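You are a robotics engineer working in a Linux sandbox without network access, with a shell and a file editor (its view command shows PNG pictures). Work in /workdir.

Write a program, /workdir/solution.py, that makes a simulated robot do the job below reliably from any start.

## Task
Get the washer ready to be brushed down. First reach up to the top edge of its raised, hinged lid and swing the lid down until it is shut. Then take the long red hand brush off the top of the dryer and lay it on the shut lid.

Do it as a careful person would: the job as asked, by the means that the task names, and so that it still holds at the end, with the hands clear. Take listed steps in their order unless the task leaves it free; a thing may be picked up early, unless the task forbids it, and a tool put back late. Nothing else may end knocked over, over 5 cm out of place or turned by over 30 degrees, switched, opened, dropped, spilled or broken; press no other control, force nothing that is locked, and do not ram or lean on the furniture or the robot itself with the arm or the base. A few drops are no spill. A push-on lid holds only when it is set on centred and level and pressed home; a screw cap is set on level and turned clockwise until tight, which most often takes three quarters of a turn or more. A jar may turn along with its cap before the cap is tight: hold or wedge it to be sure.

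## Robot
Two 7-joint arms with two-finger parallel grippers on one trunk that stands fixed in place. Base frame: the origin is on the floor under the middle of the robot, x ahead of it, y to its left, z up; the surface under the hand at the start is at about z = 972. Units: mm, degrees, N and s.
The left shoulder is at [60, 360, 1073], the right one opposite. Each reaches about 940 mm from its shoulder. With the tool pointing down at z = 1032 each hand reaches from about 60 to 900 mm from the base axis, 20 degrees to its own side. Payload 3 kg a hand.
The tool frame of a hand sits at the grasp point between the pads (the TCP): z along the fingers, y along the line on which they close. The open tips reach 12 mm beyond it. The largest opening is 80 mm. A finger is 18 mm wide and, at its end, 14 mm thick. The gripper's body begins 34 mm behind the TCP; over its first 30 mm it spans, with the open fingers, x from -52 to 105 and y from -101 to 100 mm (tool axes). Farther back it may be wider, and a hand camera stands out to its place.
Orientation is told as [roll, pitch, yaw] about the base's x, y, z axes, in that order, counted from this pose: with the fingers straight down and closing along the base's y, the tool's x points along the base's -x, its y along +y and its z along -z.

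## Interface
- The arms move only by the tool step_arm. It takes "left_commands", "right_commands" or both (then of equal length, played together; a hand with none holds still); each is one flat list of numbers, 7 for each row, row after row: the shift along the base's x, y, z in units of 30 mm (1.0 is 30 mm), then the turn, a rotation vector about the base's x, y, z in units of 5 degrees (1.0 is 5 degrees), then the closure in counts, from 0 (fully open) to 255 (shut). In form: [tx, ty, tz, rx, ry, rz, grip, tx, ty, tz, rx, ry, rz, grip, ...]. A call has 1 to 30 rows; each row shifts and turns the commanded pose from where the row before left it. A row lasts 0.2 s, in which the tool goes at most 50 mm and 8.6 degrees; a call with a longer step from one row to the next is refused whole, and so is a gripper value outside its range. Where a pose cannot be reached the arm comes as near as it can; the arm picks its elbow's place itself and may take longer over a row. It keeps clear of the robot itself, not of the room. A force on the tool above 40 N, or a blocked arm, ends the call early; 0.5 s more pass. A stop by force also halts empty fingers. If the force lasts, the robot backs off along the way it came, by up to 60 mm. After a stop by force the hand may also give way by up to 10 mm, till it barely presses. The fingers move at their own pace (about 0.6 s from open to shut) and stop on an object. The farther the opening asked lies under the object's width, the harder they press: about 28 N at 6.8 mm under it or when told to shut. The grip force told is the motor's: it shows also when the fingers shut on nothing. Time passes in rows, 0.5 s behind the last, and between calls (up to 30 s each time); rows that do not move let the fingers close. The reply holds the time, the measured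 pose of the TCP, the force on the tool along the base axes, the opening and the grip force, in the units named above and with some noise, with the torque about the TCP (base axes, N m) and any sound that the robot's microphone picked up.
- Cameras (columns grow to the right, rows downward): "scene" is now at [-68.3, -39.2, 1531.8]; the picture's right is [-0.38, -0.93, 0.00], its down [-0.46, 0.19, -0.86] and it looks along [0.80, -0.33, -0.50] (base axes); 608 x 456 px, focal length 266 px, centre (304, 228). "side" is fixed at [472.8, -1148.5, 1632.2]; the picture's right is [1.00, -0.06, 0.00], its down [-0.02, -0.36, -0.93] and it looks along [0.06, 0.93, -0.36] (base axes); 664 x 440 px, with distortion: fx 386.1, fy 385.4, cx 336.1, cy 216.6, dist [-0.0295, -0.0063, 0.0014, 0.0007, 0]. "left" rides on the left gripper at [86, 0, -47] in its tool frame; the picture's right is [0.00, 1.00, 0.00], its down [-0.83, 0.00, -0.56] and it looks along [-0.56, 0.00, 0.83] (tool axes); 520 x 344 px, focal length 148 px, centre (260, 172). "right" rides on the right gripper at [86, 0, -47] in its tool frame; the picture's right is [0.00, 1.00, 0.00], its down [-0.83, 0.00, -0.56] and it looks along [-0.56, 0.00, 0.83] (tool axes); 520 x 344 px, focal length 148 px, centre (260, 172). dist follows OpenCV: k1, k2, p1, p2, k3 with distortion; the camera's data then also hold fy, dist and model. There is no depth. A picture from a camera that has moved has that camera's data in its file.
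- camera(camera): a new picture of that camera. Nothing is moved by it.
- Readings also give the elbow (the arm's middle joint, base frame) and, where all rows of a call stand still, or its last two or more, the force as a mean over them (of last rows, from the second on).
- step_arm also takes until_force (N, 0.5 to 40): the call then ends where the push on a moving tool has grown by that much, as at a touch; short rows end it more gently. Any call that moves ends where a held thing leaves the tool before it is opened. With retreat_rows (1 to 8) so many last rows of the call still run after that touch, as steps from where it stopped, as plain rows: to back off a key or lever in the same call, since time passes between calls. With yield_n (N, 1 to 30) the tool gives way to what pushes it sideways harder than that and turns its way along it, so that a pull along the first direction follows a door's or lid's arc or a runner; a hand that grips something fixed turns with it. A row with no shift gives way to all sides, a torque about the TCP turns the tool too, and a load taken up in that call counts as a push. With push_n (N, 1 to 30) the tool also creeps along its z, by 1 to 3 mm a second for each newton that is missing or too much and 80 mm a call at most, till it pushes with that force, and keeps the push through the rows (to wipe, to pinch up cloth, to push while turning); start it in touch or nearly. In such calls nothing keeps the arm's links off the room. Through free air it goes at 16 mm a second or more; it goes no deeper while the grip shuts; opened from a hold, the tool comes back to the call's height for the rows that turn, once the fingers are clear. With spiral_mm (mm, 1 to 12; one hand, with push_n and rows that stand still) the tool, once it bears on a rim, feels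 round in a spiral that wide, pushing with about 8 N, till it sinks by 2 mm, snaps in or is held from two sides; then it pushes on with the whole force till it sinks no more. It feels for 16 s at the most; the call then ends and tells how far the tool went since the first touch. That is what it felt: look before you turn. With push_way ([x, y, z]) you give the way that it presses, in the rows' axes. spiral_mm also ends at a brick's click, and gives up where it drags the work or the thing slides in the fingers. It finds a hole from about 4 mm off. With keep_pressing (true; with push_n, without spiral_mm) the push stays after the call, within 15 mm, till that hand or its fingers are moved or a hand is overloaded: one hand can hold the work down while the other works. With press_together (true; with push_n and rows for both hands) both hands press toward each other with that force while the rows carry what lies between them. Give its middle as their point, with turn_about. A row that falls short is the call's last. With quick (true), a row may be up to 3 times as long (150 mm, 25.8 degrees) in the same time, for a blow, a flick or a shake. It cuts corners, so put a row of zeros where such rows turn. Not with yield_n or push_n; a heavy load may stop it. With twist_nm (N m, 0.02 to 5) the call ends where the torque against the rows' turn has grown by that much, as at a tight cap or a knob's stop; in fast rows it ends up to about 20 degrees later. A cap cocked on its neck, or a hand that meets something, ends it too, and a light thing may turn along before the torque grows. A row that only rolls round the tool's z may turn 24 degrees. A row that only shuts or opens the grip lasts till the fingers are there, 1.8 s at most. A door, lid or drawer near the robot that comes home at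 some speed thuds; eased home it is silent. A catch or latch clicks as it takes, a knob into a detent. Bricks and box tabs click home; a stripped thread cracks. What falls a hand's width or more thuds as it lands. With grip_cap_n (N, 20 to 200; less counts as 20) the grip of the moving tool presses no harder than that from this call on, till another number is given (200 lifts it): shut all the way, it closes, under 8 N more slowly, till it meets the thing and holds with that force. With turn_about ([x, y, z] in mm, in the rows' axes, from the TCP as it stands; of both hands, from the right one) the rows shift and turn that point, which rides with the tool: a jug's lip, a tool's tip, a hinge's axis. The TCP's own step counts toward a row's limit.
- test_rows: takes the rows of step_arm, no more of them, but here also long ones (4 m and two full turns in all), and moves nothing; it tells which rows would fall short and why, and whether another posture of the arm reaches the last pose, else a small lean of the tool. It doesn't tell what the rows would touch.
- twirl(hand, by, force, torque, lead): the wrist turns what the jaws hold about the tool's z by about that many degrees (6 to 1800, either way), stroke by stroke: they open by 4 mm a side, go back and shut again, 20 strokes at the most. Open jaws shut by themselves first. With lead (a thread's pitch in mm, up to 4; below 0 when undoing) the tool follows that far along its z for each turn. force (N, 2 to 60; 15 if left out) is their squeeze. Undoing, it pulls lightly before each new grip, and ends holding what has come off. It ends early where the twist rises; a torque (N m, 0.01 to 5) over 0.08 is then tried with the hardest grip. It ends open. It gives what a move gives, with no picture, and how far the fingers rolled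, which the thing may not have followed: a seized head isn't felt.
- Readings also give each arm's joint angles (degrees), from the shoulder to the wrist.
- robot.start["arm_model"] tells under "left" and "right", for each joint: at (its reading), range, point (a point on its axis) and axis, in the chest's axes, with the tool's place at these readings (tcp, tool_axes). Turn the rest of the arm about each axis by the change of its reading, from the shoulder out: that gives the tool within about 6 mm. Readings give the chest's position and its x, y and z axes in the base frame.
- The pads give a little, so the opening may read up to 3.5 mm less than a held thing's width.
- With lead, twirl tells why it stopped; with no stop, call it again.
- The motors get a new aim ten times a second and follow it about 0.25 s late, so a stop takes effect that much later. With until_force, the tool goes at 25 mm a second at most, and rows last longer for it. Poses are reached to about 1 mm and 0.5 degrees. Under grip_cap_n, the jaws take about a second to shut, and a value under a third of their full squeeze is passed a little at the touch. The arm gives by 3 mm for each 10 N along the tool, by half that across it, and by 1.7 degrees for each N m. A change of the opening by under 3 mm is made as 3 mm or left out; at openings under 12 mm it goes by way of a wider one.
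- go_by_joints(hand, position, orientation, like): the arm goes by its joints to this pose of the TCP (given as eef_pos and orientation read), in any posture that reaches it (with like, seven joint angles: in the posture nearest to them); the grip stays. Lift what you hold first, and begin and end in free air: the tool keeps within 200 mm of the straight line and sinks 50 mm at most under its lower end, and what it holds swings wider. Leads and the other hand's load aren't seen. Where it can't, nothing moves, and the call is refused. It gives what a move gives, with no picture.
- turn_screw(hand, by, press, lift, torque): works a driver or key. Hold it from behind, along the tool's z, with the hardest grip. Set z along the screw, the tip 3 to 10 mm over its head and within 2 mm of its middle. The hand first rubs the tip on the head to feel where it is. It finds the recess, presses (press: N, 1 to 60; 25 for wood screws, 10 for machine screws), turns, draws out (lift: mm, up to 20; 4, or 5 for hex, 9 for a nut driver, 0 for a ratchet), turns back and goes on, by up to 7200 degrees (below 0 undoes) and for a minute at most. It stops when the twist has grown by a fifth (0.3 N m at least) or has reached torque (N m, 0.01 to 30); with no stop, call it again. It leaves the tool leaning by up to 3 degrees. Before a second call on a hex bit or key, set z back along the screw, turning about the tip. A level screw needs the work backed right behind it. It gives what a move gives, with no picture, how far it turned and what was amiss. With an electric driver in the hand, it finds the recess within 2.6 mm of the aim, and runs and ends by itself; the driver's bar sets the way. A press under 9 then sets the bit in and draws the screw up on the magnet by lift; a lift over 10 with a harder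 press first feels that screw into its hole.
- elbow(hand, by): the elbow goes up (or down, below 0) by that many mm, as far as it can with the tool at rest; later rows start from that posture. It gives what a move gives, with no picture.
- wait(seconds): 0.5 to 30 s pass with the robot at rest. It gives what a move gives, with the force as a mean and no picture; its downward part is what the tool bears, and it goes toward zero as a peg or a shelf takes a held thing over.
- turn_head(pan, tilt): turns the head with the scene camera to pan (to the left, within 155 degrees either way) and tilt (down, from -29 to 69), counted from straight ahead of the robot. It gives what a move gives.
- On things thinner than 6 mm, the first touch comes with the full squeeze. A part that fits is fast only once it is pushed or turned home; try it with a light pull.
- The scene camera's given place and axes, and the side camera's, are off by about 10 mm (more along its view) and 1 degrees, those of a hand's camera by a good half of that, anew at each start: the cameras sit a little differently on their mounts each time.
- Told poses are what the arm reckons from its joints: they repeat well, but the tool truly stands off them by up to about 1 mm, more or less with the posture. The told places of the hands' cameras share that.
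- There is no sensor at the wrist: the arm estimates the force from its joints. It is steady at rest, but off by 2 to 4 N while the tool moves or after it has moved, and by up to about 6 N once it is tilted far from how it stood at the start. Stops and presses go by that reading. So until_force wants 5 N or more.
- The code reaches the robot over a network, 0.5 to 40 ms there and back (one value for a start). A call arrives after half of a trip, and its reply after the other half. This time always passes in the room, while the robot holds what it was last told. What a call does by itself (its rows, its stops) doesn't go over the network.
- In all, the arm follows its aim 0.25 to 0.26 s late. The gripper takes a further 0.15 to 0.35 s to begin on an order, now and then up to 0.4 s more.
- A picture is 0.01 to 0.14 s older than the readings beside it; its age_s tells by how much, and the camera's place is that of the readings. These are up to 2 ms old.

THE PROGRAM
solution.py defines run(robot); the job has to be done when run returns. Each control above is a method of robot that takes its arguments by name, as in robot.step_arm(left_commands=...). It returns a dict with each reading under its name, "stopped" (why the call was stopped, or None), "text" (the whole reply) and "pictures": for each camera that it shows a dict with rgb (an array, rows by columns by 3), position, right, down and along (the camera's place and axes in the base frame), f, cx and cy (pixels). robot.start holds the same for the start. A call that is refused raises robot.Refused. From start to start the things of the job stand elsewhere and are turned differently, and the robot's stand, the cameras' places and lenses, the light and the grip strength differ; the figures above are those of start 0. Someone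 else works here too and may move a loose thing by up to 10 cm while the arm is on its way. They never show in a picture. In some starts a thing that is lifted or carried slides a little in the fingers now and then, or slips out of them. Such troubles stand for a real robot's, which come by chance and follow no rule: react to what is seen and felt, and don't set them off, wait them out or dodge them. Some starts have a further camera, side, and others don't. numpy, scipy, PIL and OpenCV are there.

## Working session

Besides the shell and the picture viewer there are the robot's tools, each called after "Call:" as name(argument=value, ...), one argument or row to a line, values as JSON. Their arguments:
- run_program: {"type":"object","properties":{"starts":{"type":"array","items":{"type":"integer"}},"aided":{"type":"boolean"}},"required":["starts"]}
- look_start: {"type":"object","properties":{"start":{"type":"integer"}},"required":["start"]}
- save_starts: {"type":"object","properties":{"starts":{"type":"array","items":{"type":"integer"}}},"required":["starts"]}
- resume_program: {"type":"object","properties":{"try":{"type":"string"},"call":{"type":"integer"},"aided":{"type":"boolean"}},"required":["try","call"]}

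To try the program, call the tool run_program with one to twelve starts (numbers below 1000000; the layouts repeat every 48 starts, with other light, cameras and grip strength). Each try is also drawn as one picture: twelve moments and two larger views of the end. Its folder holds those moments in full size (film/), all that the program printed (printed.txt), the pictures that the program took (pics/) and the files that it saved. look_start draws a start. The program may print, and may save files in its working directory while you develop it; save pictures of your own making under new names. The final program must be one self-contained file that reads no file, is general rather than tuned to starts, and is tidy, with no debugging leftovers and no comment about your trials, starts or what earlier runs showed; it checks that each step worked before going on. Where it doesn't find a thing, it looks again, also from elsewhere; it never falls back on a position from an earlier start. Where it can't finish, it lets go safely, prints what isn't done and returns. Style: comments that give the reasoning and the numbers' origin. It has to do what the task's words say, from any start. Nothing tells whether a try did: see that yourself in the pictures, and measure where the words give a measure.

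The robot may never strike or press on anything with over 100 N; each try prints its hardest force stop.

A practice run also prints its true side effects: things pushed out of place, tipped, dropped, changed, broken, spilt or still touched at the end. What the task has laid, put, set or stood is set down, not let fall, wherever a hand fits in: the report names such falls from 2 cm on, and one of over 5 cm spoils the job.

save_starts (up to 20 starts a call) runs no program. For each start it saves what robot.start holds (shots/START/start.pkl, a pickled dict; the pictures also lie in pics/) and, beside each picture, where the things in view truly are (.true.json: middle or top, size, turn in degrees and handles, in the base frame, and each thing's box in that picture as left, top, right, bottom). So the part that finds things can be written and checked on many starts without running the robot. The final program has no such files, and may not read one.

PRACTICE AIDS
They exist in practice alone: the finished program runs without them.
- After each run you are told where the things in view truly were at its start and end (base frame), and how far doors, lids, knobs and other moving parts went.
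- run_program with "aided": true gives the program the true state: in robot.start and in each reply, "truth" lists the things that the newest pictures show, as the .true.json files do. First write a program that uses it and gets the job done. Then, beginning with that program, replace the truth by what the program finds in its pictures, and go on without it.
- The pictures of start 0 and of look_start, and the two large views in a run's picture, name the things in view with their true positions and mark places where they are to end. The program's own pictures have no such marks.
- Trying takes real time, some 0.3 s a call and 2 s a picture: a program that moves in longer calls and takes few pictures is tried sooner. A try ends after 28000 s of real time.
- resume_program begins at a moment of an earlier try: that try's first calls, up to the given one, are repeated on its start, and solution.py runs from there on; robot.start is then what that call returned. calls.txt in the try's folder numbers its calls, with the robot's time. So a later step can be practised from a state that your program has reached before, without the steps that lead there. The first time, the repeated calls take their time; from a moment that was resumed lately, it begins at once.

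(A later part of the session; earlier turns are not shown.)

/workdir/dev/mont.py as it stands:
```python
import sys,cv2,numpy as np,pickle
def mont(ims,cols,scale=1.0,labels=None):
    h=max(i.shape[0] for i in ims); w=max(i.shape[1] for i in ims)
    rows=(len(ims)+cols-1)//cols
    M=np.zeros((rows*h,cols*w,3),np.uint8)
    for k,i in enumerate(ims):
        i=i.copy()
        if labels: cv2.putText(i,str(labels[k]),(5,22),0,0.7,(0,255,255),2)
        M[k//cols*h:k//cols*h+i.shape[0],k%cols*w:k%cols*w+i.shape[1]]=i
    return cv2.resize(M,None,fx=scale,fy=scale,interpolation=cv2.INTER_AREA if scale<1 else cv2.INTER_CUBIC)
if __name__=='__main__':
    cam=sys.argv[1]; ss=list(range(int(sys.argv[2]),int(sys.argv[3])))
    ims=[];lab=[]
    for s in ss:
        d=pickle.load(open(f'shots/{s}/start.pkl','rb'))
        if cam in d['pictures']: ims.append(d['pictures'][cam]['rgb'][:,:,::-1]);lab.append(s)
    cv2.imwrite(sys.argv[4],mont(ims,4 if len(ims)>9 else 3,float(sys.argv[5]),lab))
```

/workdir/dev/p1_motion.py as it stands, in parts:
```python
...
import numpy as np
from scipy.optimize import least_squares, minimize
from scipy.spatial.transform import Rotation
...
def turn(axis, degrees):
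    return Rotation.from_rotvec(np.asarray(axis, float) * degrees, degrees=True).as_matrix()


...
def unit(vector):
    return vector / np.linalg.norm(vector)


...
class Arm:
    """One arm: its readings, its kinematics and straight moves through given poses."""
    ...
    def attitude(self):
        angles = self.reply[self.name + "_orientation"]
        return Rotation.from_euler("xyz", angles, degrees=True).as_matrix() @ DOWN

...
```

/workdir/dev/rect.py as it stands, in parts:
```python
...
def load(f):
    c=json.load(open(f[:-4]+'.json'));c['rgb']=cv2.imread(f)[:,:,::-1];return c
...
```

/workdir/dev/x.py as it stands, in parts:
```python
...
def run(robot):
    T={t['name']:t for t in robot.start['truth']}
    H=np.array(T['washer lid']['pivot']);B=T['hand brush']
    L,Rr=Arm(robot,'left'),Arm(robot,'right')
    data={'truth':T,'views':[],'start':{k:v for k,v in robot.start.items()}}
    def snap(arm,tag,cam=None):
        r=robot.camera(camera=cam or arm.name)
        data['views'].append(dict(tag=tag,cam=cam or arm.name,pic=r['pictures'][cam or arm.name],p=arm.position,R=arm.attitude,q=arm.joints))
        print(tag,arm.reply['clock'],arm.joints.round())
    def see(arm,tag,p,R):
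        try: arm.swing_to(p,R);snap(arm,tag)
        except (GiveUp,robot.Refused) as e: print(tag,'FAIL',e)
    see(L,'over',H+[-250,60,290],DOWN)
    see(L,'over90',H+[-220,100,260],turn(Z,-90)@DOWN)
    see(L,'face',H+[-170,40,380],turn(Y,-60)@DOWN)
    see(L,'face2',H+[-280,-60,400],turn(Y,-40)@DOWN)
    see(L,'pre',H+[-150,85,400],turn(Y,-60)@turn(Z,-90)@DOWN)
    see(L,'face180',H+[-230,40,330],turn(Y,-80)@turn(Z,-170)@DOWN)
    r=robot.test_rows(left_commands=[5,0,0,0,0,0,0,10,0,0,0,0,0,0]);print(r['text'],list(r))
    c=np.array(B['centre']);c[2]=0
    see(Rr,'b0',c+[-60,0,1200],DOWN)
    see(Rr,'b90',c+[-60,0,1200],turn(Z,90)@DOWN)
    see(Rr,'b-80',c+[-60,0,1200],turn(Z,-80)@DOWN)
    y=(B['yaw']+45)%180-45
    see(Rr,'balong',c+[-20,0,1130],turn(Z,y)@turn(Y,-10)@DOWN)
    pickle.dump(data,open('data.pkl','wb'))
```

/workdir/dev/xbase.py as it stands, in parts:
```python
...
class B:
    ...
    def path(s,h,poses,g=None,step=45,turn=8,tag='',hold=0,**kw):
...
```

View /workdir/dev/m1.png

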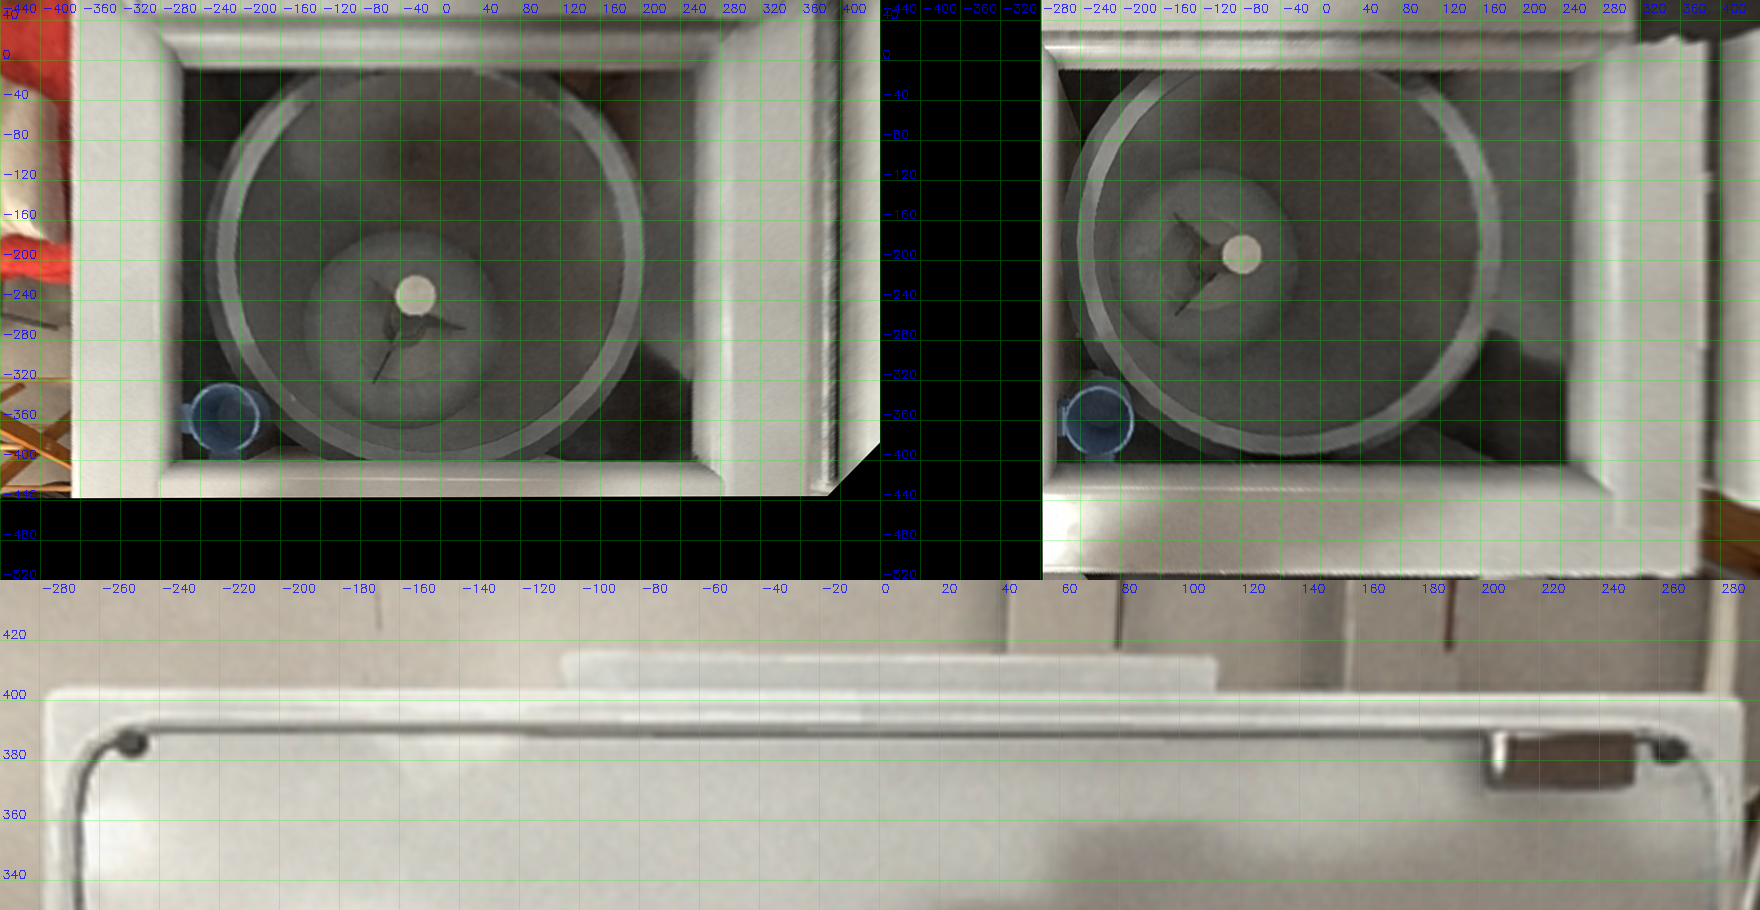

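```bash
cd /workdir; cat > dev/p2_view.py <<'E'


# ---------------------------------------------------------------------------- the cameras

class View:
    """One picture with its camera. The mount corrects the camera's told place:
    a shift in mm and a turn in degrees, both in the camera's own axes."""

    def __init__(self, picture, mount=None):
        self.picture = picture
        self.rgb = np.ascontiguousarray(picture["rgb"][:, :, :3], np.uint8)
        self.origin = np.array(picture["position"], float)
        self.axes = np.array([picture["right"], picture["down"], picture["along"]], float)
        self.mount = np.zeros(6) if mount is None else mount
        # Steps in the logarithm of the brightness hardly depend on the exposure.
        self.shade = np.log(cv2.GaussianBlur(self.rgb.mean(axis=2, dtype=np.float32), (0, 0), 0.7) + 12)

    def project(self, points, mount=None):
        """Pixels (column, row) of base-frame points; far outside for those behind the camera."""
        mount = self.mount if mount is None else mount
        local = ((points - self.origin) @ self.axes.T - mount[:3]) @ turn(mount[3:], 1)
        x, y = np.moveaxis(local[..., :2] / np.maximum(local[..., 2:], 1), -1, 0)
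        lens = self.picture
        if lens.get("dist") is not None:
            k1, k2, p1, p2, k3 = lens["dist"]
            r2 = np.minimum(x * x + y * y, 5)  # the polynomial folds back far outside the picture
            gain = 1 + r2 * (k1 + r2 * (k2 + r2 * k3))
            x, y = (x * gain + 2 * p1 * x * y + p2 * (r2 + 2 * x * x),
                    y * gain + 2 * p2 * x * y + p1 * (r2 + 2 * y * y))
        pixels = np.stack([lens["cx"] + lens["f"] * x, lens["cy"] + lens.get("fy", lens["f"]) * y], -1)
        return np.where(local[..., 2:] > 1, np.clip(pixels - 0.5, -9999, 9999), -9999)

    def inside(self, pixels, margin=2):
        size = np.array(self.shade.shape[::-1])
        return np.all((pixels > margin) & (pixels < size - 1 - margin), axis=-1)


def sample(image, pixels):
    """The image's values at fractional pixels; outside it, those of its border."""
    return map_coordinates(image, [pixels[..., 1], pixels[..., 0]], order=1, mode="nearest")


def corners(*spans):
    return np.array(list(itertools.product(*spans)), float)


# The black pad on each open finger, in tool axes, from close pictures of the hand.
PAD = ((-8.8, 8.8), (40.0, 48.0), (-7.0, 10.5))


def find_mount(view, arm):
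    """A hand camera sits some 5 mm off its told place. The shift that lays both open pads
    on their dark outlines in the picture corrects that. Returns (mount, contrast)."""
    points, normals = [], []
    for side in (1, -1):
        box = arm.position + (corners(*PAD) * [1, side, 1]) @ arm.attitude.T
        pixels = view.project(box, np.zeros(6))
        ring = cv2.convexHull(pixels.astype(np.float32), returnPoints=False).ravel()
        for a, b in zip(ring, np.roll(ring, 1)):
            along = pixels[b] - pixels[a]
            outward = unit(along[::-1] * [1, -1])
            outward *= np.sign(outward @ (pixels[a] - pixels.mean(axis=0)))
            for share in np.linspace(0, 1, int(np.linalg.norm(along) / 2) + 2)[1:-1]:
                points.append(box[a] + share * (box[b] - box[a]))
                normals.append(outward)
    points, normals = np.array(points), np.array(normals)
    best = np.zeros(3)
    for step, count, probe in ((1.5, 11, 2.5), (0.4, 5, 1.5)):
        shifts = best + corners(*[step * np.arange(-count, count + 1)] * 3)
        pixels = view.project(points - (shifts @ view.axes)[:, None], np.zeros(6))
        steps = sample(view.shade, pixels + probe * normals) - sample(view.shade, pixels - probe * normals)
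        contrast = np.clip(steps, -0.7, 0.7).mean(axis=1)
        best = shifts[np.argmax(contrast)]
    return np.r_[best, 0, 0, 0], contrast.max()
E
sed -i 's/^from scipy.optimize/from scipy.ndimage import map_coordinates\nfrom scipy.optimize/' dev/p1_motion.py
cat > dev/t_pad.py <<'E'
import pickle,time,sys
sys.path.insert(0,'/workdir/dev')
exec(open('/workdir/dev/p1_motion.py').read()+open('/workdir/dev/p2_view.py').read())
from mont import mont
np.set_printoptions(precision=1,suppress=True,linewidth=200)
class A:
    def __init__(s,p,R): s.position=np.array(p);s.attitude=R
if __name__=='__main__':
  ims=[]
  for s in (0,4,5,6,9,14):
    d=pickle.load(open(f'/workdir/runs/009_start{s}/data.pkl','rb'))
    out={'left':[],'right':[]}
    for v in d['views']:
        V=View(v['pic']);t=time.time();m,c=find_mount(V,A(v['p'],v['R']))
        out[v['cam']].append(f"{m[:3]} {c:.2f}")
        if v['tag'] in('over','b0'):
            im=cv2.resize(V.rgb[:,:,::-1],None,fx=4,fy=4,interpolation=cv2.INTER_CUBIC)
            for side in(1,-1):
                px=V.project(v['p']+(corners(*PAD)*[1,side,1])@v['R'].T,m)
                cv2.polylines(im,[cv2.convexHull(np.int32((px+.5)*4))],True,(0,255,0),1)
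            ims.append(im[840:1140,640:1500])
    for k in out: print(s,k,*out[k],sep=' | ')
  print(time.time()-t)
  cv2.imwrite('/workdir/dev/m1.png',mont(ims[:8],2))
E
python3 dev/t_pad.py
```

```text
0 | left | [-9.  -2.6 -9.8] 0.60 | [-8.2 -1.9 -9.4] 0.54 | [ -9.   -2.6 -10.2] 0.55 | [-9.  -2.6 -9.8] 0.51 | [-8.6 -1.1 -9. ] 0.58
0 | right | [1.5 1.9 2.6] 0.56 | [1.5 1.2 1.9] 0.52 | [2.2 1.9 2.6] 0.54 | [1.5 1.6 2.7] 0.57
4 | left | [3.4 4.2 2.7] 0.57 | [4.5 4.6 2.7] 0.45 | [3.4 3.8 2.6] 0.55 | [3.  3.8 2.3] 0.52 | [3.8 3.4 3. ] 0.55 | [4.1 3.  2.3] 0.41
4 | right | [ 0.  -0.7 -2.2] 0.54 | [ 0.  -0.7 -2.6] 0.37 | [ 1.1 -1.1 -2.6] 0.48 | [ 0.4 -1.4 -2.6] 0.44
5 | left | [-7.9  3.1 -4.4] 0.59 | [-7.5  2.3 -4.9] 0.57 | [-7.9  2.7 -4.5] 0.55 | [-7.5  3.1 -4.1] 0.49 | [-8.3  1.9 -4.9] 0.57
5 | right | [ 0.4 -1.8  7.1] 0.56 | [-0.4 -1.2  7.5] 0.38 | [ 0.4 -2.2  6.4] 0.43 | [ 0.  -1.8  7.2] 0.54
6 | left | [4.1 1.9 2.6] 0.57 | [4.9 1.2 1.9] 0.49 | [3.7 1.2 2.6] 0.51 | [3.7 1.5 2.6] 0.49 | [4.1 0.8 1.9] 0.55
6 | right
9 | left | [  2.3   2.7 -10.9] 0.58 | [  2.2   1.2 -11.6] 0.53 | [  1.9   1.9 -10.9] 0.51 | [  1.9   2.  -10.5] 0.46 | [  1.9   0.8 -11.2] 0.55 | [  1.1   1.1 -11.2] 0.45
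9 | right | [  0.4   2.3 -18.5] 0.53 | [ -0.7   2.7 -18.5] 0.35 | [  0.4   1.5 -18.5] 0.40 | [  0.   -0.1 -18.5] 0.49
14 | left | [3.7 1.9 9. ] 0.59 | [4.5 2.3 9. ] 0.54 | [3.4 1.9 8.2] 0.51 | [3.4 2.3 9. ] 0.52 | [4.1 2.3 9. ] 0.56
14 | right | [-0.4  4.5  6. ] 0.53 | [-0.7  4.9  5.6] 0.37 | [0.4 4.1 5.6] 0.48 | [0.  4.9 5.6] 0.53
0.19288873672485352
```

View /workdir/dev/m1.png

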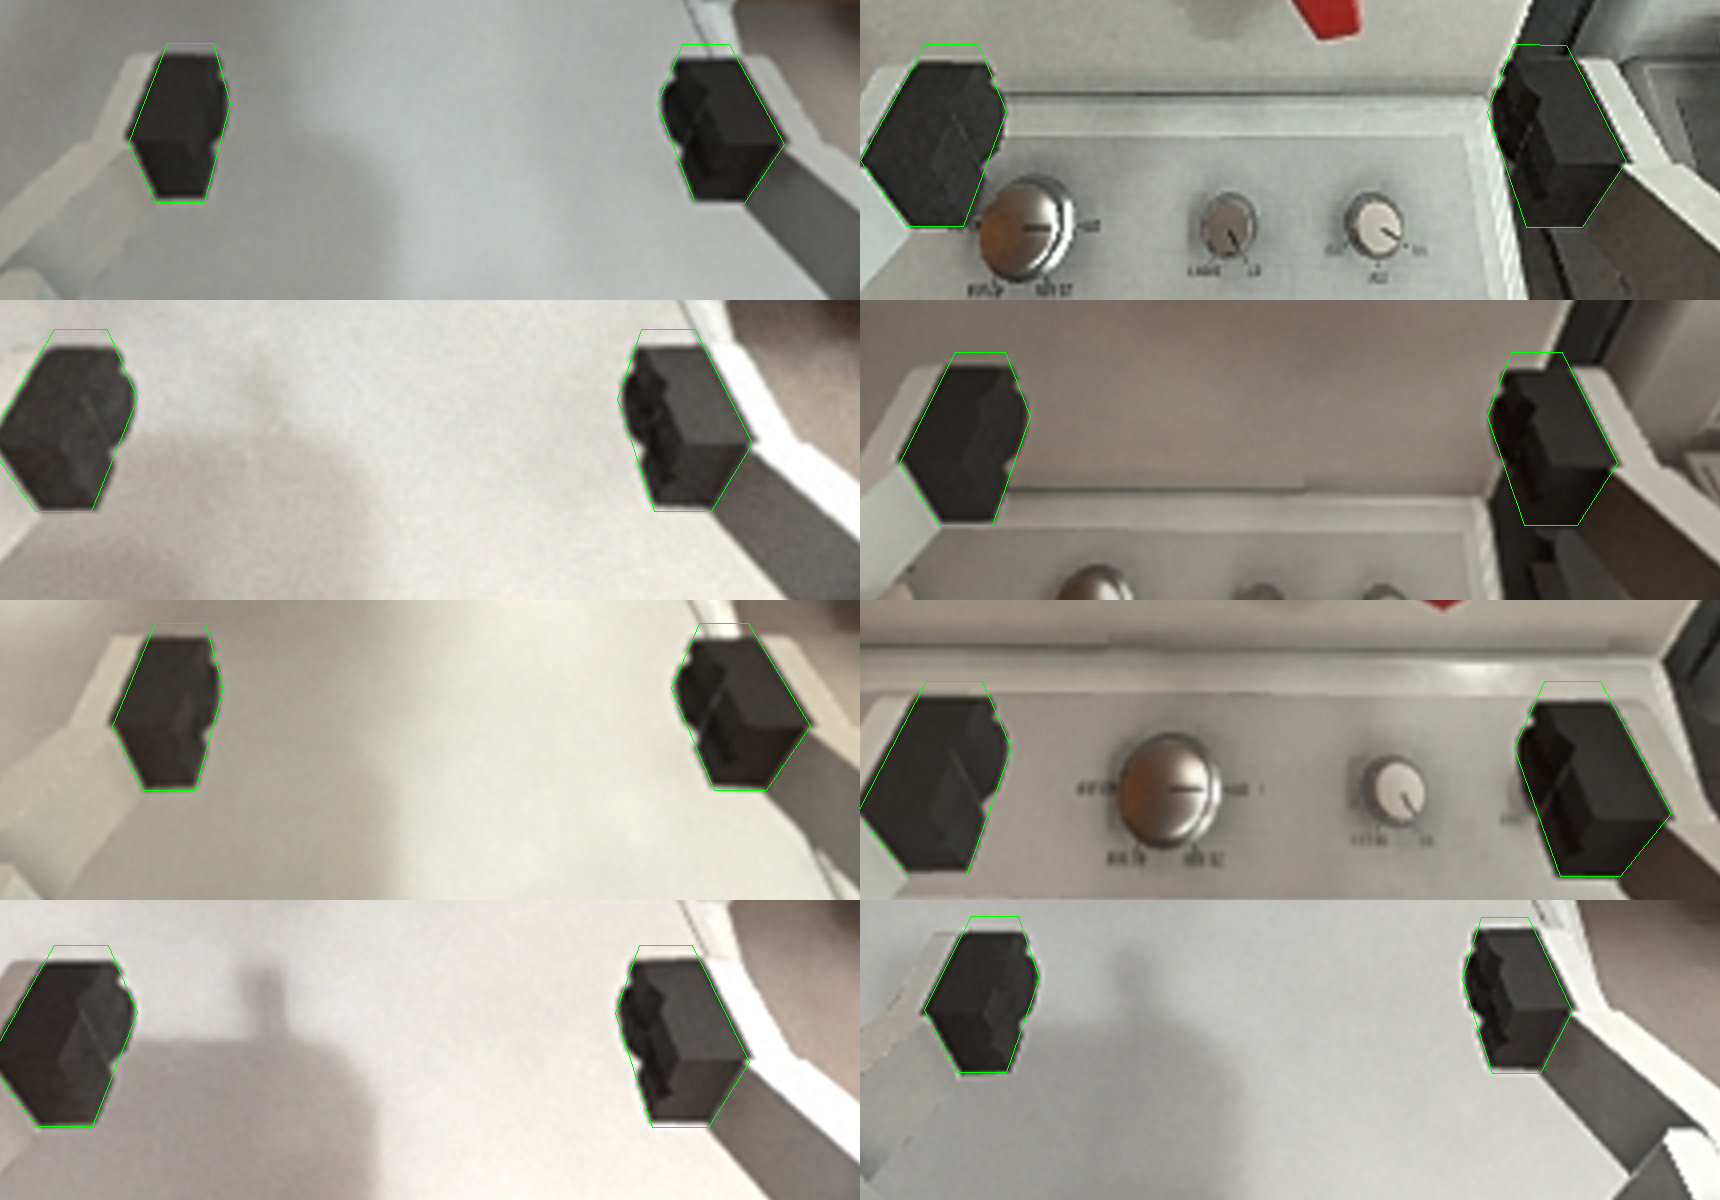

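```bash
cd /workdir; python3 - <<'E'
s=open('dev/p2_view.py').read()
s=s.replace("(-7.0, 10.5))","(-7.0, 8.5))")
s=s.replace("""    for step, count, probe in ((1.5, 11, 2.5), (0.4, 5, 1.5)):
        shifts = best + corners(*[step * np.arange(-count, count + 1)] * 3)
""","""    for step, count, probe in ((2.0, 10, 3.0), (0.4, 5, 1.5)):
        shifts = best + corners(*[step * np.arange(-count, count + 1)] * 3) * [1, 1, 1.6]
""")
open('dev/p2_view.py','w').write(s)
E
cat > dev/t_ba.py <<'E'
exec(open('/workdir/dev/t_pad.py').read().split("if __name__")[0])
M=[]
for s in range(32):
    d=pickle.load(open(f'/workdir/shots/{s}/start.pkl','rb'))
    class Rb: start=d
    for h in('left','right'):
        m,c=find_mount(View(d['pictures'][h]),Arm(Rb,h));M.append([*m[:3],c])
M=np.array(M);np.set_printoptions(precision=2);print(M.mean(0),M.std(0),M.min(0),M.max(0))
# observations
def lidpt(H,a,r,n,y):
    a=np.radians(a);return H+np.array([-np.cos(a)*r+np.sin(a)*n,y,np.sin(a)*r+np.cos(a)*n])
def edges(c):
    xn,xf,w,zn,zf,zs,y0=c[:7];t=np.linspace(.08,.92,25)[:,None]
    P=[];N=[]
    for a,b,n in (([xn,-w,zn],[xn,w,zn],-X),([xf,-w,zf],[xf,w,zf],X),([xn,w,zs],[xf,w,zs],Y),([xn,-w,zs],[xf,-w,zs],-Y)):
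        P.append(np.array(a)*(1-t)+np.array(b)*t+y0*Y);N+= [n]*25
    return np.vstack(P),np.array(N)
c=np.array([-400,-10,255,-40,-40,-40,0, 384,-8,255,0.])
S=[]
for s in (0,4,5,6,9,14):
    d=pickle.load(open(f'/workdir/runs/009_start{s}/data.pkl','rb'));H=np.array(d['truth']['washer lid']['pivot'])
    vs=[(v['tag'],View(v['pic']),v) for v in d['views'] if v['cam']=='left']
    m=np.median([find_mount(V,A(v['p'],v['R']))[0] for _,V,v in vs if _ in('over','face','face2')],axis=0)
    S.append(dict(H=H,vs=vs,m=m.copy(),pad=m.copy()))
for it,k in enumerate((6,3,2.5)):
    obs=[]
    for i,s in enumerate(S):
        for tag,V,v in s['vs']:
            P,N=edges(c);px=V.project(s['H']+P,s['m']);tang=np.cross(N,Z)
            t=V.project(s['H']+P+tang,s['m'])-px;n=t[:,::-1]*[1,-1];n/=np.linalg.norm(n,axis=1,keepdims=True)+1e-9
            n*=np.sign(((V.project(s['H']+P+N,s['m'])-px)*n).sum(1))[:,None]
            off=np.arange(-k,k+.01,.1);q=px[:,None]+off[:,None]*n[:,None]
            g=sample(V.shade,q+n[:,None])-sample(V.shade,q-n[:,None]);j=g.argmax(1)
            ok=V.inside(px,8)&(px[:,1]<215)&(g.max(1)>.15)&(((V.origin-s['H']-P)*N).sum(1)<-20)
            if tag in('over','over90','face2','pre'): obs.append(('e',i,V,ok,q[np.arange(100),j],n))
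            if tag in('face','face2','face180'):
                for sg in(1,-1):
                    p=V.project(lidpt(s['H'],92,c[7],c[8],sg*c[9]+c[10]),s['m'])
                    q=p+corners(*[np.arange(-k,k+.01,.1)]*2)
                    ring=np.array([[np.cos(a),np.sin(a)] for a in np.arange(12)*np.pi/6])*4
                    r=np.mean(sample(V.shade,q[:,None]+ring),1)-np.mean(sample(V.shade,q[:,None]+ring/4),1)
                    if sg==-1: r=-np.mean(sample(V.shade,q[:,None]+ring/4),1)-.02*np.linalg.norm(q-p,axis=1)
                    obs.append(('b',i,V,sg,q[r.argmax()],tag))
    def res(x,show=False):
        cc=x[:11];R=[];P,N=edges(cc)
        for o in obs:
            s=S[o[1]];m=x[11+6*o[1]:17+6*o[1]]
            if o[0]=='e': r=((o[2].project(s['H']+P,m)-o[4])*o[5]).sum(1)[o[3]]*.5
            else: r=(o[2].project(lidpt(s['H'],92,cc[7],cc[8],o[3]*cc[9]+cc[10]),m)-o[4])
            if show and o[0]=='b':print(o[1],o[3],o[5],r,end=';')
            R.append(r)
        R.append(x[11:]*np.tile([.03,.03,.03,.3,.3,.3],len(S)))
        return np.concatenate(R)
    r=least_squares(res,np.r_[c,np.concatenate([s['m'] for s in S])],loss='soft_l1',f_scale=.3)
    c=r.x[:11]
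    for i,s in enumerate(S): s['m']=r.x[11+6*i:17+6*i]
    print(c,np.median(abs(r.fun)))
res(r.x,True);print()
for s in S:
    m=s['m'];pc=np.array([0,45,95.]);eq=pc-((pc-m[:3])@turn(m[3:],1))
    print(m,s['pad'][:3],'pad-eq',s['pad'][:3]-eq)
E
python3 dev/t_ba.py
```

```text
[-0.79  1.68 -1.81  0.6 ] [3.95 3.26 6.97 0.05] [ -9.2   -7.2  -20.48   0.43] [ 7.6   9.6  13.44  0.66]
[-393.92   -9.79  247.72  -37.29  -42.53  -36.59    7.41  382.57   -8.54  247.07   -1.73] 0.1384801609131702
[-393.6   -10.3   249.27  -34.98  -42.73  -38.71    6.73  381.93   -9.41  246.02   -2.84] 0.13679974170245054
[-393.65  -10.3   249.43  -35.23  -42.8   -38.96    6.69  381.8    -9.81  245.61   -2.8 ] 0.13399619631352028
0 1 face [-0.05 -0.14];0 -1 face [-0.13  0.08];0 1 face2 [-0.07 -0.17];0 -1 face2 [ 0.09 -0.04];1 1 face [-0.07 -0.03];1 -1 face [0.66 0.47];1 1 face2 [-0.23 -0.38];1 -1 face2 [0.52 0.13];1 1 face180 [-0.54 -1.84];1 -1 face180 [0.03 0.1 ];2 1 face [-0.43 -0.39];2 -1 face [-0.11 -0.07];2 1 face2 [-0.61 -0.6 ];2 -1 face2 [ 0.08 -0.07];3 1 face [ 0.24 -0.24];3 -1 face [-0.08 -0.27];3 1 face2 [-0.01 -0.11];3 -1 face2 [-0.06 -0.05];4 1 face [0.08 0.04];4 -1 face [0.12 0.33];4 1 face2 [-0.36 -0.53];4 -1 face2 [ 0.35 -0.26];4 1 face180 [-0.6  -0.86];4 -1 face180 [0.26 0.47];5 1 face [-0.11  0.08];5 -1 face [-0.79  0.04];5 1 face2 [-0.4  -0.08];5 -1 face2 [0.05 0.29];
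[-10.    -2.91 -10.15   0.55  -0.08  -0.19] [ -9.2   -2.4  -10.24] pad-eq [ 0.78  1.55 -0.56]
[1.55 2.2  1.2  0.04 0.37 0.02] [2.8  3.6  1.92] pad-eq [0.66 1.47 0.68]
[-9.93  0.59 -4.28  0.02  0.3  -0.06] [-7.6   2.8  -4.48] pad-eq [ 1.75  2.25 -0.16]
[ 4.58  2.13  2.95  0.61 -0.32  0.23] [3.6  1.6  2.56] pad-eq [-0.3   0.47 -0.83]
[  0.91   0.02 -10.93  -0.13   0.16   0.37] [  2.     2.   -10.88] pad-eq [1.09 1.74 0.15]
[ 3.66 -0.65  9.39  0.09 -0.03 -0.27] [3.6  2.   8.96] pad-eq [-0.22  2.76 -0.49]
```

```bash
cd /workdir; python3 - <<'E'
s=open('dev/p2_view.py').read()
s=s.replace("PAD = ((-8.8, 8.8), (40.0, 48.0), (-7.0, 8.5))","PAD = ((-9.0, 9.0), (41.0, 49.2), (-4.3, 11.5))")
open('dev/p2_view.py','w').write(s)
s=open('dev/t_ba.py').read()
s=s.replace("xn,xf,w,zn,zf,zs,y0=c[:7]","xn,xf,w,zn,zf,zs,y0=c[:7];zn=zf=zs")
s=s.replace("R.append(x[11:]*","R.append(x[3:5]-x[5]);R.append(x[11:]*")
open('dev/t_ba.py','w').write(s)
E
python3 dev/t_ba.py | grep -v face
```

```text
[-0.81 -0.99 -1.69  0.6 ] [4.01 3.34 7.16 0.05] [ -9.6  -10.   -20.48   0.42] [ 7.6   7.2  14.08  0.66]
[-393.23  -13.56  247.86  -36.09  -36.09  -36.09    6.9   382.81   -9.35  247.1    -1.73] 0.14707101723872568
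[-394.03  -13.34  248.74  -37.29  -37.29  -37.29    6.79  382.18   -9.91  246.24   -2.56] 0.15111488139267867
[-394.01  -13.25  248.75  -37.36  -37.36  -37.36    6.78  382.11  -10.19  245.94   -2.55] 0.1505611267910753
[ -8.72  -3.71 -10.83   0.36  -0.2   -0.22] [ -9.2   -5.2  -10.24] pad-eq [-0.31 -0.8   0.25]
[ 2.31  1.02  0.33 -0.18  0.3   0.01] [3.2  0.8  2.56] pad-eq [ 0.4  -0.52  2.36]
[-8.58  0.13 -4.87 -0.13  0.19 -0.09] [-8.    0.   -4.48] pad-eq [ 0.19 -0.35  0.52]
[ 5.76  1.54  2.37  0.45 -0.44  0.17] [ 4.   -1.2   2.56] pad-eq [-0.91 -2.01 -0.11]
[  1.5   -0.54 -11.49  -0.3    0.11   0.34] [  2.    -0.8  -10.88] pad-eq [ 0.56 -0.8   0.85]
[ 5.12 -1.18  8.78 -0.08 -0.2  -0.3 ] [ 3.6  -0.4   8.96] pad-eq [-1.47  0.63  0.26]
```

```bash
cd /workdir && ls -la . dev runs | head -100 && cat dev/p1_motion.py
```

```text
.:
total 40
drwxr-xr-x  7 agent agent 4096 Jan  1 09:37 .
drwxr-xr-x 22 root  root  4096 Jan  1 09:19 ..
drwxr-xr-x  2 agent agent 4096 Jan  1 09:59 dev
drwxr-xr-x  2 agent agent 4096 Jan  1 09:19 pics
drwxr-xr-x 21 agent agent 4096 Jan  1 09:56 runs
drwxr-xr-x 34 agent agent 4096 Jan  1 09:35 shots
-rw-r--r--  1 agent agent 9207 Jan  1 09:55 solution.py
drwxr-xr-x  3 agent agent 4096 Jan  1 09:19 start0

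dev:
total 3776
drwxr-xr-x 2 agent agent    4096 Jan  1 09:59 .
drwxr-xr-x 7 agent agent    4096 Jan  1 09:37 ..
-rw-r--r-- 1 agent agent    1655 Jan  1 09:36 kin.py
-rw-r--r-- 1 agent agent 1807016 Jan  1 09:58 m1.png
-rw-r--r-- 1 agent agent 1996389 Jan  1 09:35 m2.png
-rw-r--r-- 1 agent agent     895 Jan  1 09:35 mont.py
-rw-r--r-- 1 agent agent     481 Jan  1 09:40 mp.py
-rw-r--r-- 1 agent agent    7849 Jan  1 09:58 p1_motion.py
-rw-r--r-- 1 agent agent    3828 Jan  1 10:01 p2_view.py
-rw-r--r-- 1 agent agent    1189 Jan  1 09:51 rect.py
-rw-r--r-- 1 agent agent     603 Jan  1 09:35 summ.py
-rw-r--r-- 1 agent agent    3462 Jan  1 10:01 t_ba.py
-rw-r--r-- 1 agent agent    1094 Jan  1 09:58 t_pad.py
-rw-r--r-- 1 agent agent    1400 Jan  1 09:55 x.py
-rw-r--r-- 1 agent agent    1869 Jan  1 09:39 xbase.py

runs:
total 84
drwxr-xr-x 21 agent agent 4096 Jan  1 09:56 .
drwxr-xr-x  7 agent agent 4096 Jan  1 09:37 ..
drwxr-xr-x  3 agent agent 4096 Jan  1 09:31 002_start1
drwxr-xr-x  4 agent agent 4096 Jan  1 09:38 004_start0
drwxr-xr-x  4 agent agent 4096 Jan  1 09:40 005_start0
drwxr-xr-x  4 agent agent 4096 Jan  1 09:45 006_start0
drwxr-xr-x  4 agent agent 4096 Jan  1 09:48 007_start0
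drwxr-xr-x  4 agent agent 4096 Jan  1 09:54 008_start0
drwxr-xr-x  4 agent agent 4096 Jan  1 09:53 008_start14
drwxr-xr-x  4 agent agent 4096 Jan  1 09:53 008_start18
drwxr-xr-x  4 agent agent 4096 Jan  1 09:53 008_start3
drwxr-xr-x  4 agent agent 4096 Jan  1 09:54 008_start4
drwxr-xr-x  4 agent agent 4096 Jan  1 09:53 008_start5
drwxr-xr-x  4 agent agent 4096 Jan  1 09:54 008_start6
drwxr-xr-x  4 agent agent 4096 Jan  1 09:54 008_start9
drwxr-xr-x  4 agent agent 4096 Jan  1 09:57 009_start0
drwxr-xr-x  4 agent agent 4096 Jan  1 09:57 009_start14
drwxr-xr-x  4 agent agent 4096 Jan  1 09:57 009_start4
drwxr-xr-x  4 agent agent 4096 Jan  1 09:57 009_start5
drwxr-xr-x  4 agent agent 4096 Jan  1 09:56 009_start6
drwxr-xr-x  4 agent agent 4096 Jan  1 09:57 009_start9
import itertools

import cv2
import numpy as np
from scipy.ndimage import map_coordinates
from scipy.optimize import least_squares, minimize
from scipy.spatial.transform import Rotation

X, Y, Z = np.eye(3)


class GiveUp(Exception):
    """A step cannot be finished; the message says what is not done."""


def turn(axis, degrees):
    return Rotation.from_rotvec(np.asarray(axis, float) * degrees, degrees=True).as_matrix()


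def turn_between(first, second):
    """Rotation vector in degrees, base axes, that takes one attitude to the other."""
    return Rotation.from_matrix(second @ first.T).as_rotvec(degrees=True)


def unit(vector):
    return vector / np.linalg.norm(vector)


# ------------------------------------------------------------------------------- the arms

DOWN = np.diag([-1.0, 1.0, -1.0])  # tool axes at orientation [0, 0, 0]
OPEN = 80.0                        # largest opening
TIP = 12.0                         # the finger tips reach this far beyond the TCP
JOINT_MARGIN = 6.0                 # degrees kept from the joints' limits when planning


class Arm:
    """One arm: its readings, its kinematics and straight moves through given poses."""

    def __init__(self, robot, name):
        self.robot, self.name = robot, name
        self.reply = robot.start
        self.opening = OPEN
        self.aim = (self.position, self.attitude)
        model = robot.start["arm_model"][name]
        chest, axes = np.array(robot.start["chest position"]), np.array(robot.start["chest axes"])
        self.zero = np.array(model["at"])
        self.limits = np.array(model["range"])
        self.points = chest + np.array(model["point"]) @ axes
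        self.axes = np.array([unit(axis) for axis in np.array(model["axis"]) @ axes])
        self.tool = (chest + np.array(model["tcp"]) @ axes, (np.array(model["tool_axes"]) @ axes).T)
        self.shoulder = self.points[0]

    @property
    def position(self):
        return np.array(self.reply[self.name + "_eef_pos"], float)

    @property
    def attitude(self):
        angles = self.reply[self.name + "_orientation"]
        return Rotation.from_euler("xyz", angles, degrees=True).as_matrix() @ DOWN

    @property
    def width(self):
        return self.reply[self.name + "_grip_width"]

    @property
    def joints(self):
        return np.array(self.reply[self.name + "_joint angles"], float)

    def forward(self, joints):
        """TCP, tool axes and Jacobian (per radian) at these joint angles."""
        turns = Rotation.from_rotvec(self.axes * (joints - self.zero)[:, None], degrees=True)
        total, shift, points, axes = np.eye(3), np.zeros(3), [], []
        for point, axis, step in zip(self.points, self.axes, turns.as_matrix()):
            points.append(total @ point + shift)
            axes.append(total @ axis)
            shift = shift + total @ (point - step @ point)
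            total = total @ step
        tcp, axes = total @ self.tool[0] + shift, np.array(axes)
        return tcp, total @ self.tool[1], np.hstack([np.cross(axes, tcp - points), axes]).T

    def solve(self, position, attitude, seed):
        """Joint angles near the seed that reach the pose with some room to spare, or None."""
        low, high = self.limits[:, 0] + JOINT_MARGIN, self.limits[:, 1] - JOINT_MARGIN
        low[3] = 42.0  # the elbow is straight at 27 degrees; 15 more leave some 6 mm of reach
        weight = np.array([1, 1, 1, 300, 300, 300.0])  # a radian counts as 300 mm
        joints = np.clip(seed, low, high)
        for _ in range(40):
            tcp, axes, jacobian = self.forward(joints)
            error = weight * np.r_[position - tcp, np.radians(turn_between(axes, attitude))]
            if np.linalg.norm(error) < 1:
                return joints
            jacobian = weight[:, None] * jacobian
            for _ in range(2):  # the second pass leaves out joints that push against a limit
                step = np.degrees(jacobian.T @ np.linalg.solve(jacobian @ jacobian.T + 200 * np.eye(6), error))
                jacobian[:, ((joints <= low) & (step < 0)) | ((joints >= high) & (step > 0))] = 0
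            if np.abs(step).max() < 0.02:
                break
            joints = np.clip(joints + step * min(1, 20 / np.abs(step).max()), low, high)
        return None

    def posture(self, position, attitude):
        """The plain elbow-up posture for a pose, or None where it is out of reach."""
        offset = position - 200 * attitude[:, 2] - self.shoulder  # about where the wrist is
        heading = np.degrees(np.arctan2(offset[1], offset[0]))
        seed = np.array([heading * self.axes[0][2], 0, 0, 90, 0, 70, 0])
        _, axes, jacobian = self.forward(seed)
        roll = Rotation.from_matrix(attitude @ axes.T).as_quat()
        twist = 2 * np.degrees(np.arctan2(roll[:3] @ jacobian[3:, 6], roll[3]))
        middle = self.limits[6].mean()
        seed[6] = middle + (twist - middle + 180) % 360 - 180
        joints = self.solve(position, attitude, seed)
        # Postures that the solver twists far out of the arm's upright plane are not wanted.
        return joints if joints is not None and abs(joints[2]) < 45 and abs(joints[4]) < 75 else None

    def swing_to(self, position, attitude):
        """Go by the joints through free air, so that the posture on arrival is known."""
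        joints = self.posture(position, attitude)
        if joints is None:
            raise GiveUp(f"the {self.name} arm does not reach {np.round(position)}")
        angles = Rotation.from_matrix(attitude @ DOWN).as_euler("xyz", degrees=True)
        self.reply = self.robot.go_by_joints(hand=self.name, position=position.tolist(),
                                             orientation=angles.tolist(), like=joints.tolist())
        self.aim = (position, attitude)
        if np.linalg.norm(self.position - position) > 15:
            raise GiveUp(f"the {self.name} arm was stopped on its way: {self.reply['stopped']}")

    def move(self, *poses, speed=150.0, spin=30.0, rest=0, loaded=False, **options):
        """Go straight through (position, attitude[, opening]) poses at mm/s and degrees/s.

        Rows count from the commanded pose. In free air that is the measured one; under load
        the arm gives way, so loaded moves go on from the last aim. Returns why it was stopped.
        """
        here, facing = self.aim if loaded else (self.position, self.attitude)
        rows = []
        for position, attitude, *opening in poses:
            shift, twist = position - here, turn_between(facing, attitude)
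            seconds = max(np.linalg.norm(shift) / speed, np.linalg.norm(twist) / spin)
            count = max(1, int(np.ceil(seconds / 0.2)))  # a row lasts 0.2 s
            last = opening[0] if opening else self.opening
            for gap in np.linspace(self.opening, last, count + 1)[1:]:
                rows.append([*(shift / count / 30), *(twist / count / 5), round(255 * (1 - gap / OPEN))])
            here, facing, self.opening = position, attitude, last
        rows += [[0] * 6 + [round(255 * (1 - self.opening / OPEN))]] * rest
        self.aim = (here, facing)
        for first in range(0, len(rows), 30):
            commands = [float(value) for row in rows[first:first + 30] for value in row]
            self.reply = self.robot.step_arm(**{self.name + "_commands": commands}, **options)
            if self.reply["stopped"]:
                self.aim = (self.position, self.attitude)
                return self.reply["stopped"]
        return None

    def shift(self, offset, **options):
        return self.move((self.position + offset, self.attitude), **options)

    def set_opening(self, opening, **options):
        """Work the fingers with the tool at rest; the row lasts until they are there."""
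        self.move((*self.aim, opening), loaded=True, rest=1, **options)
```

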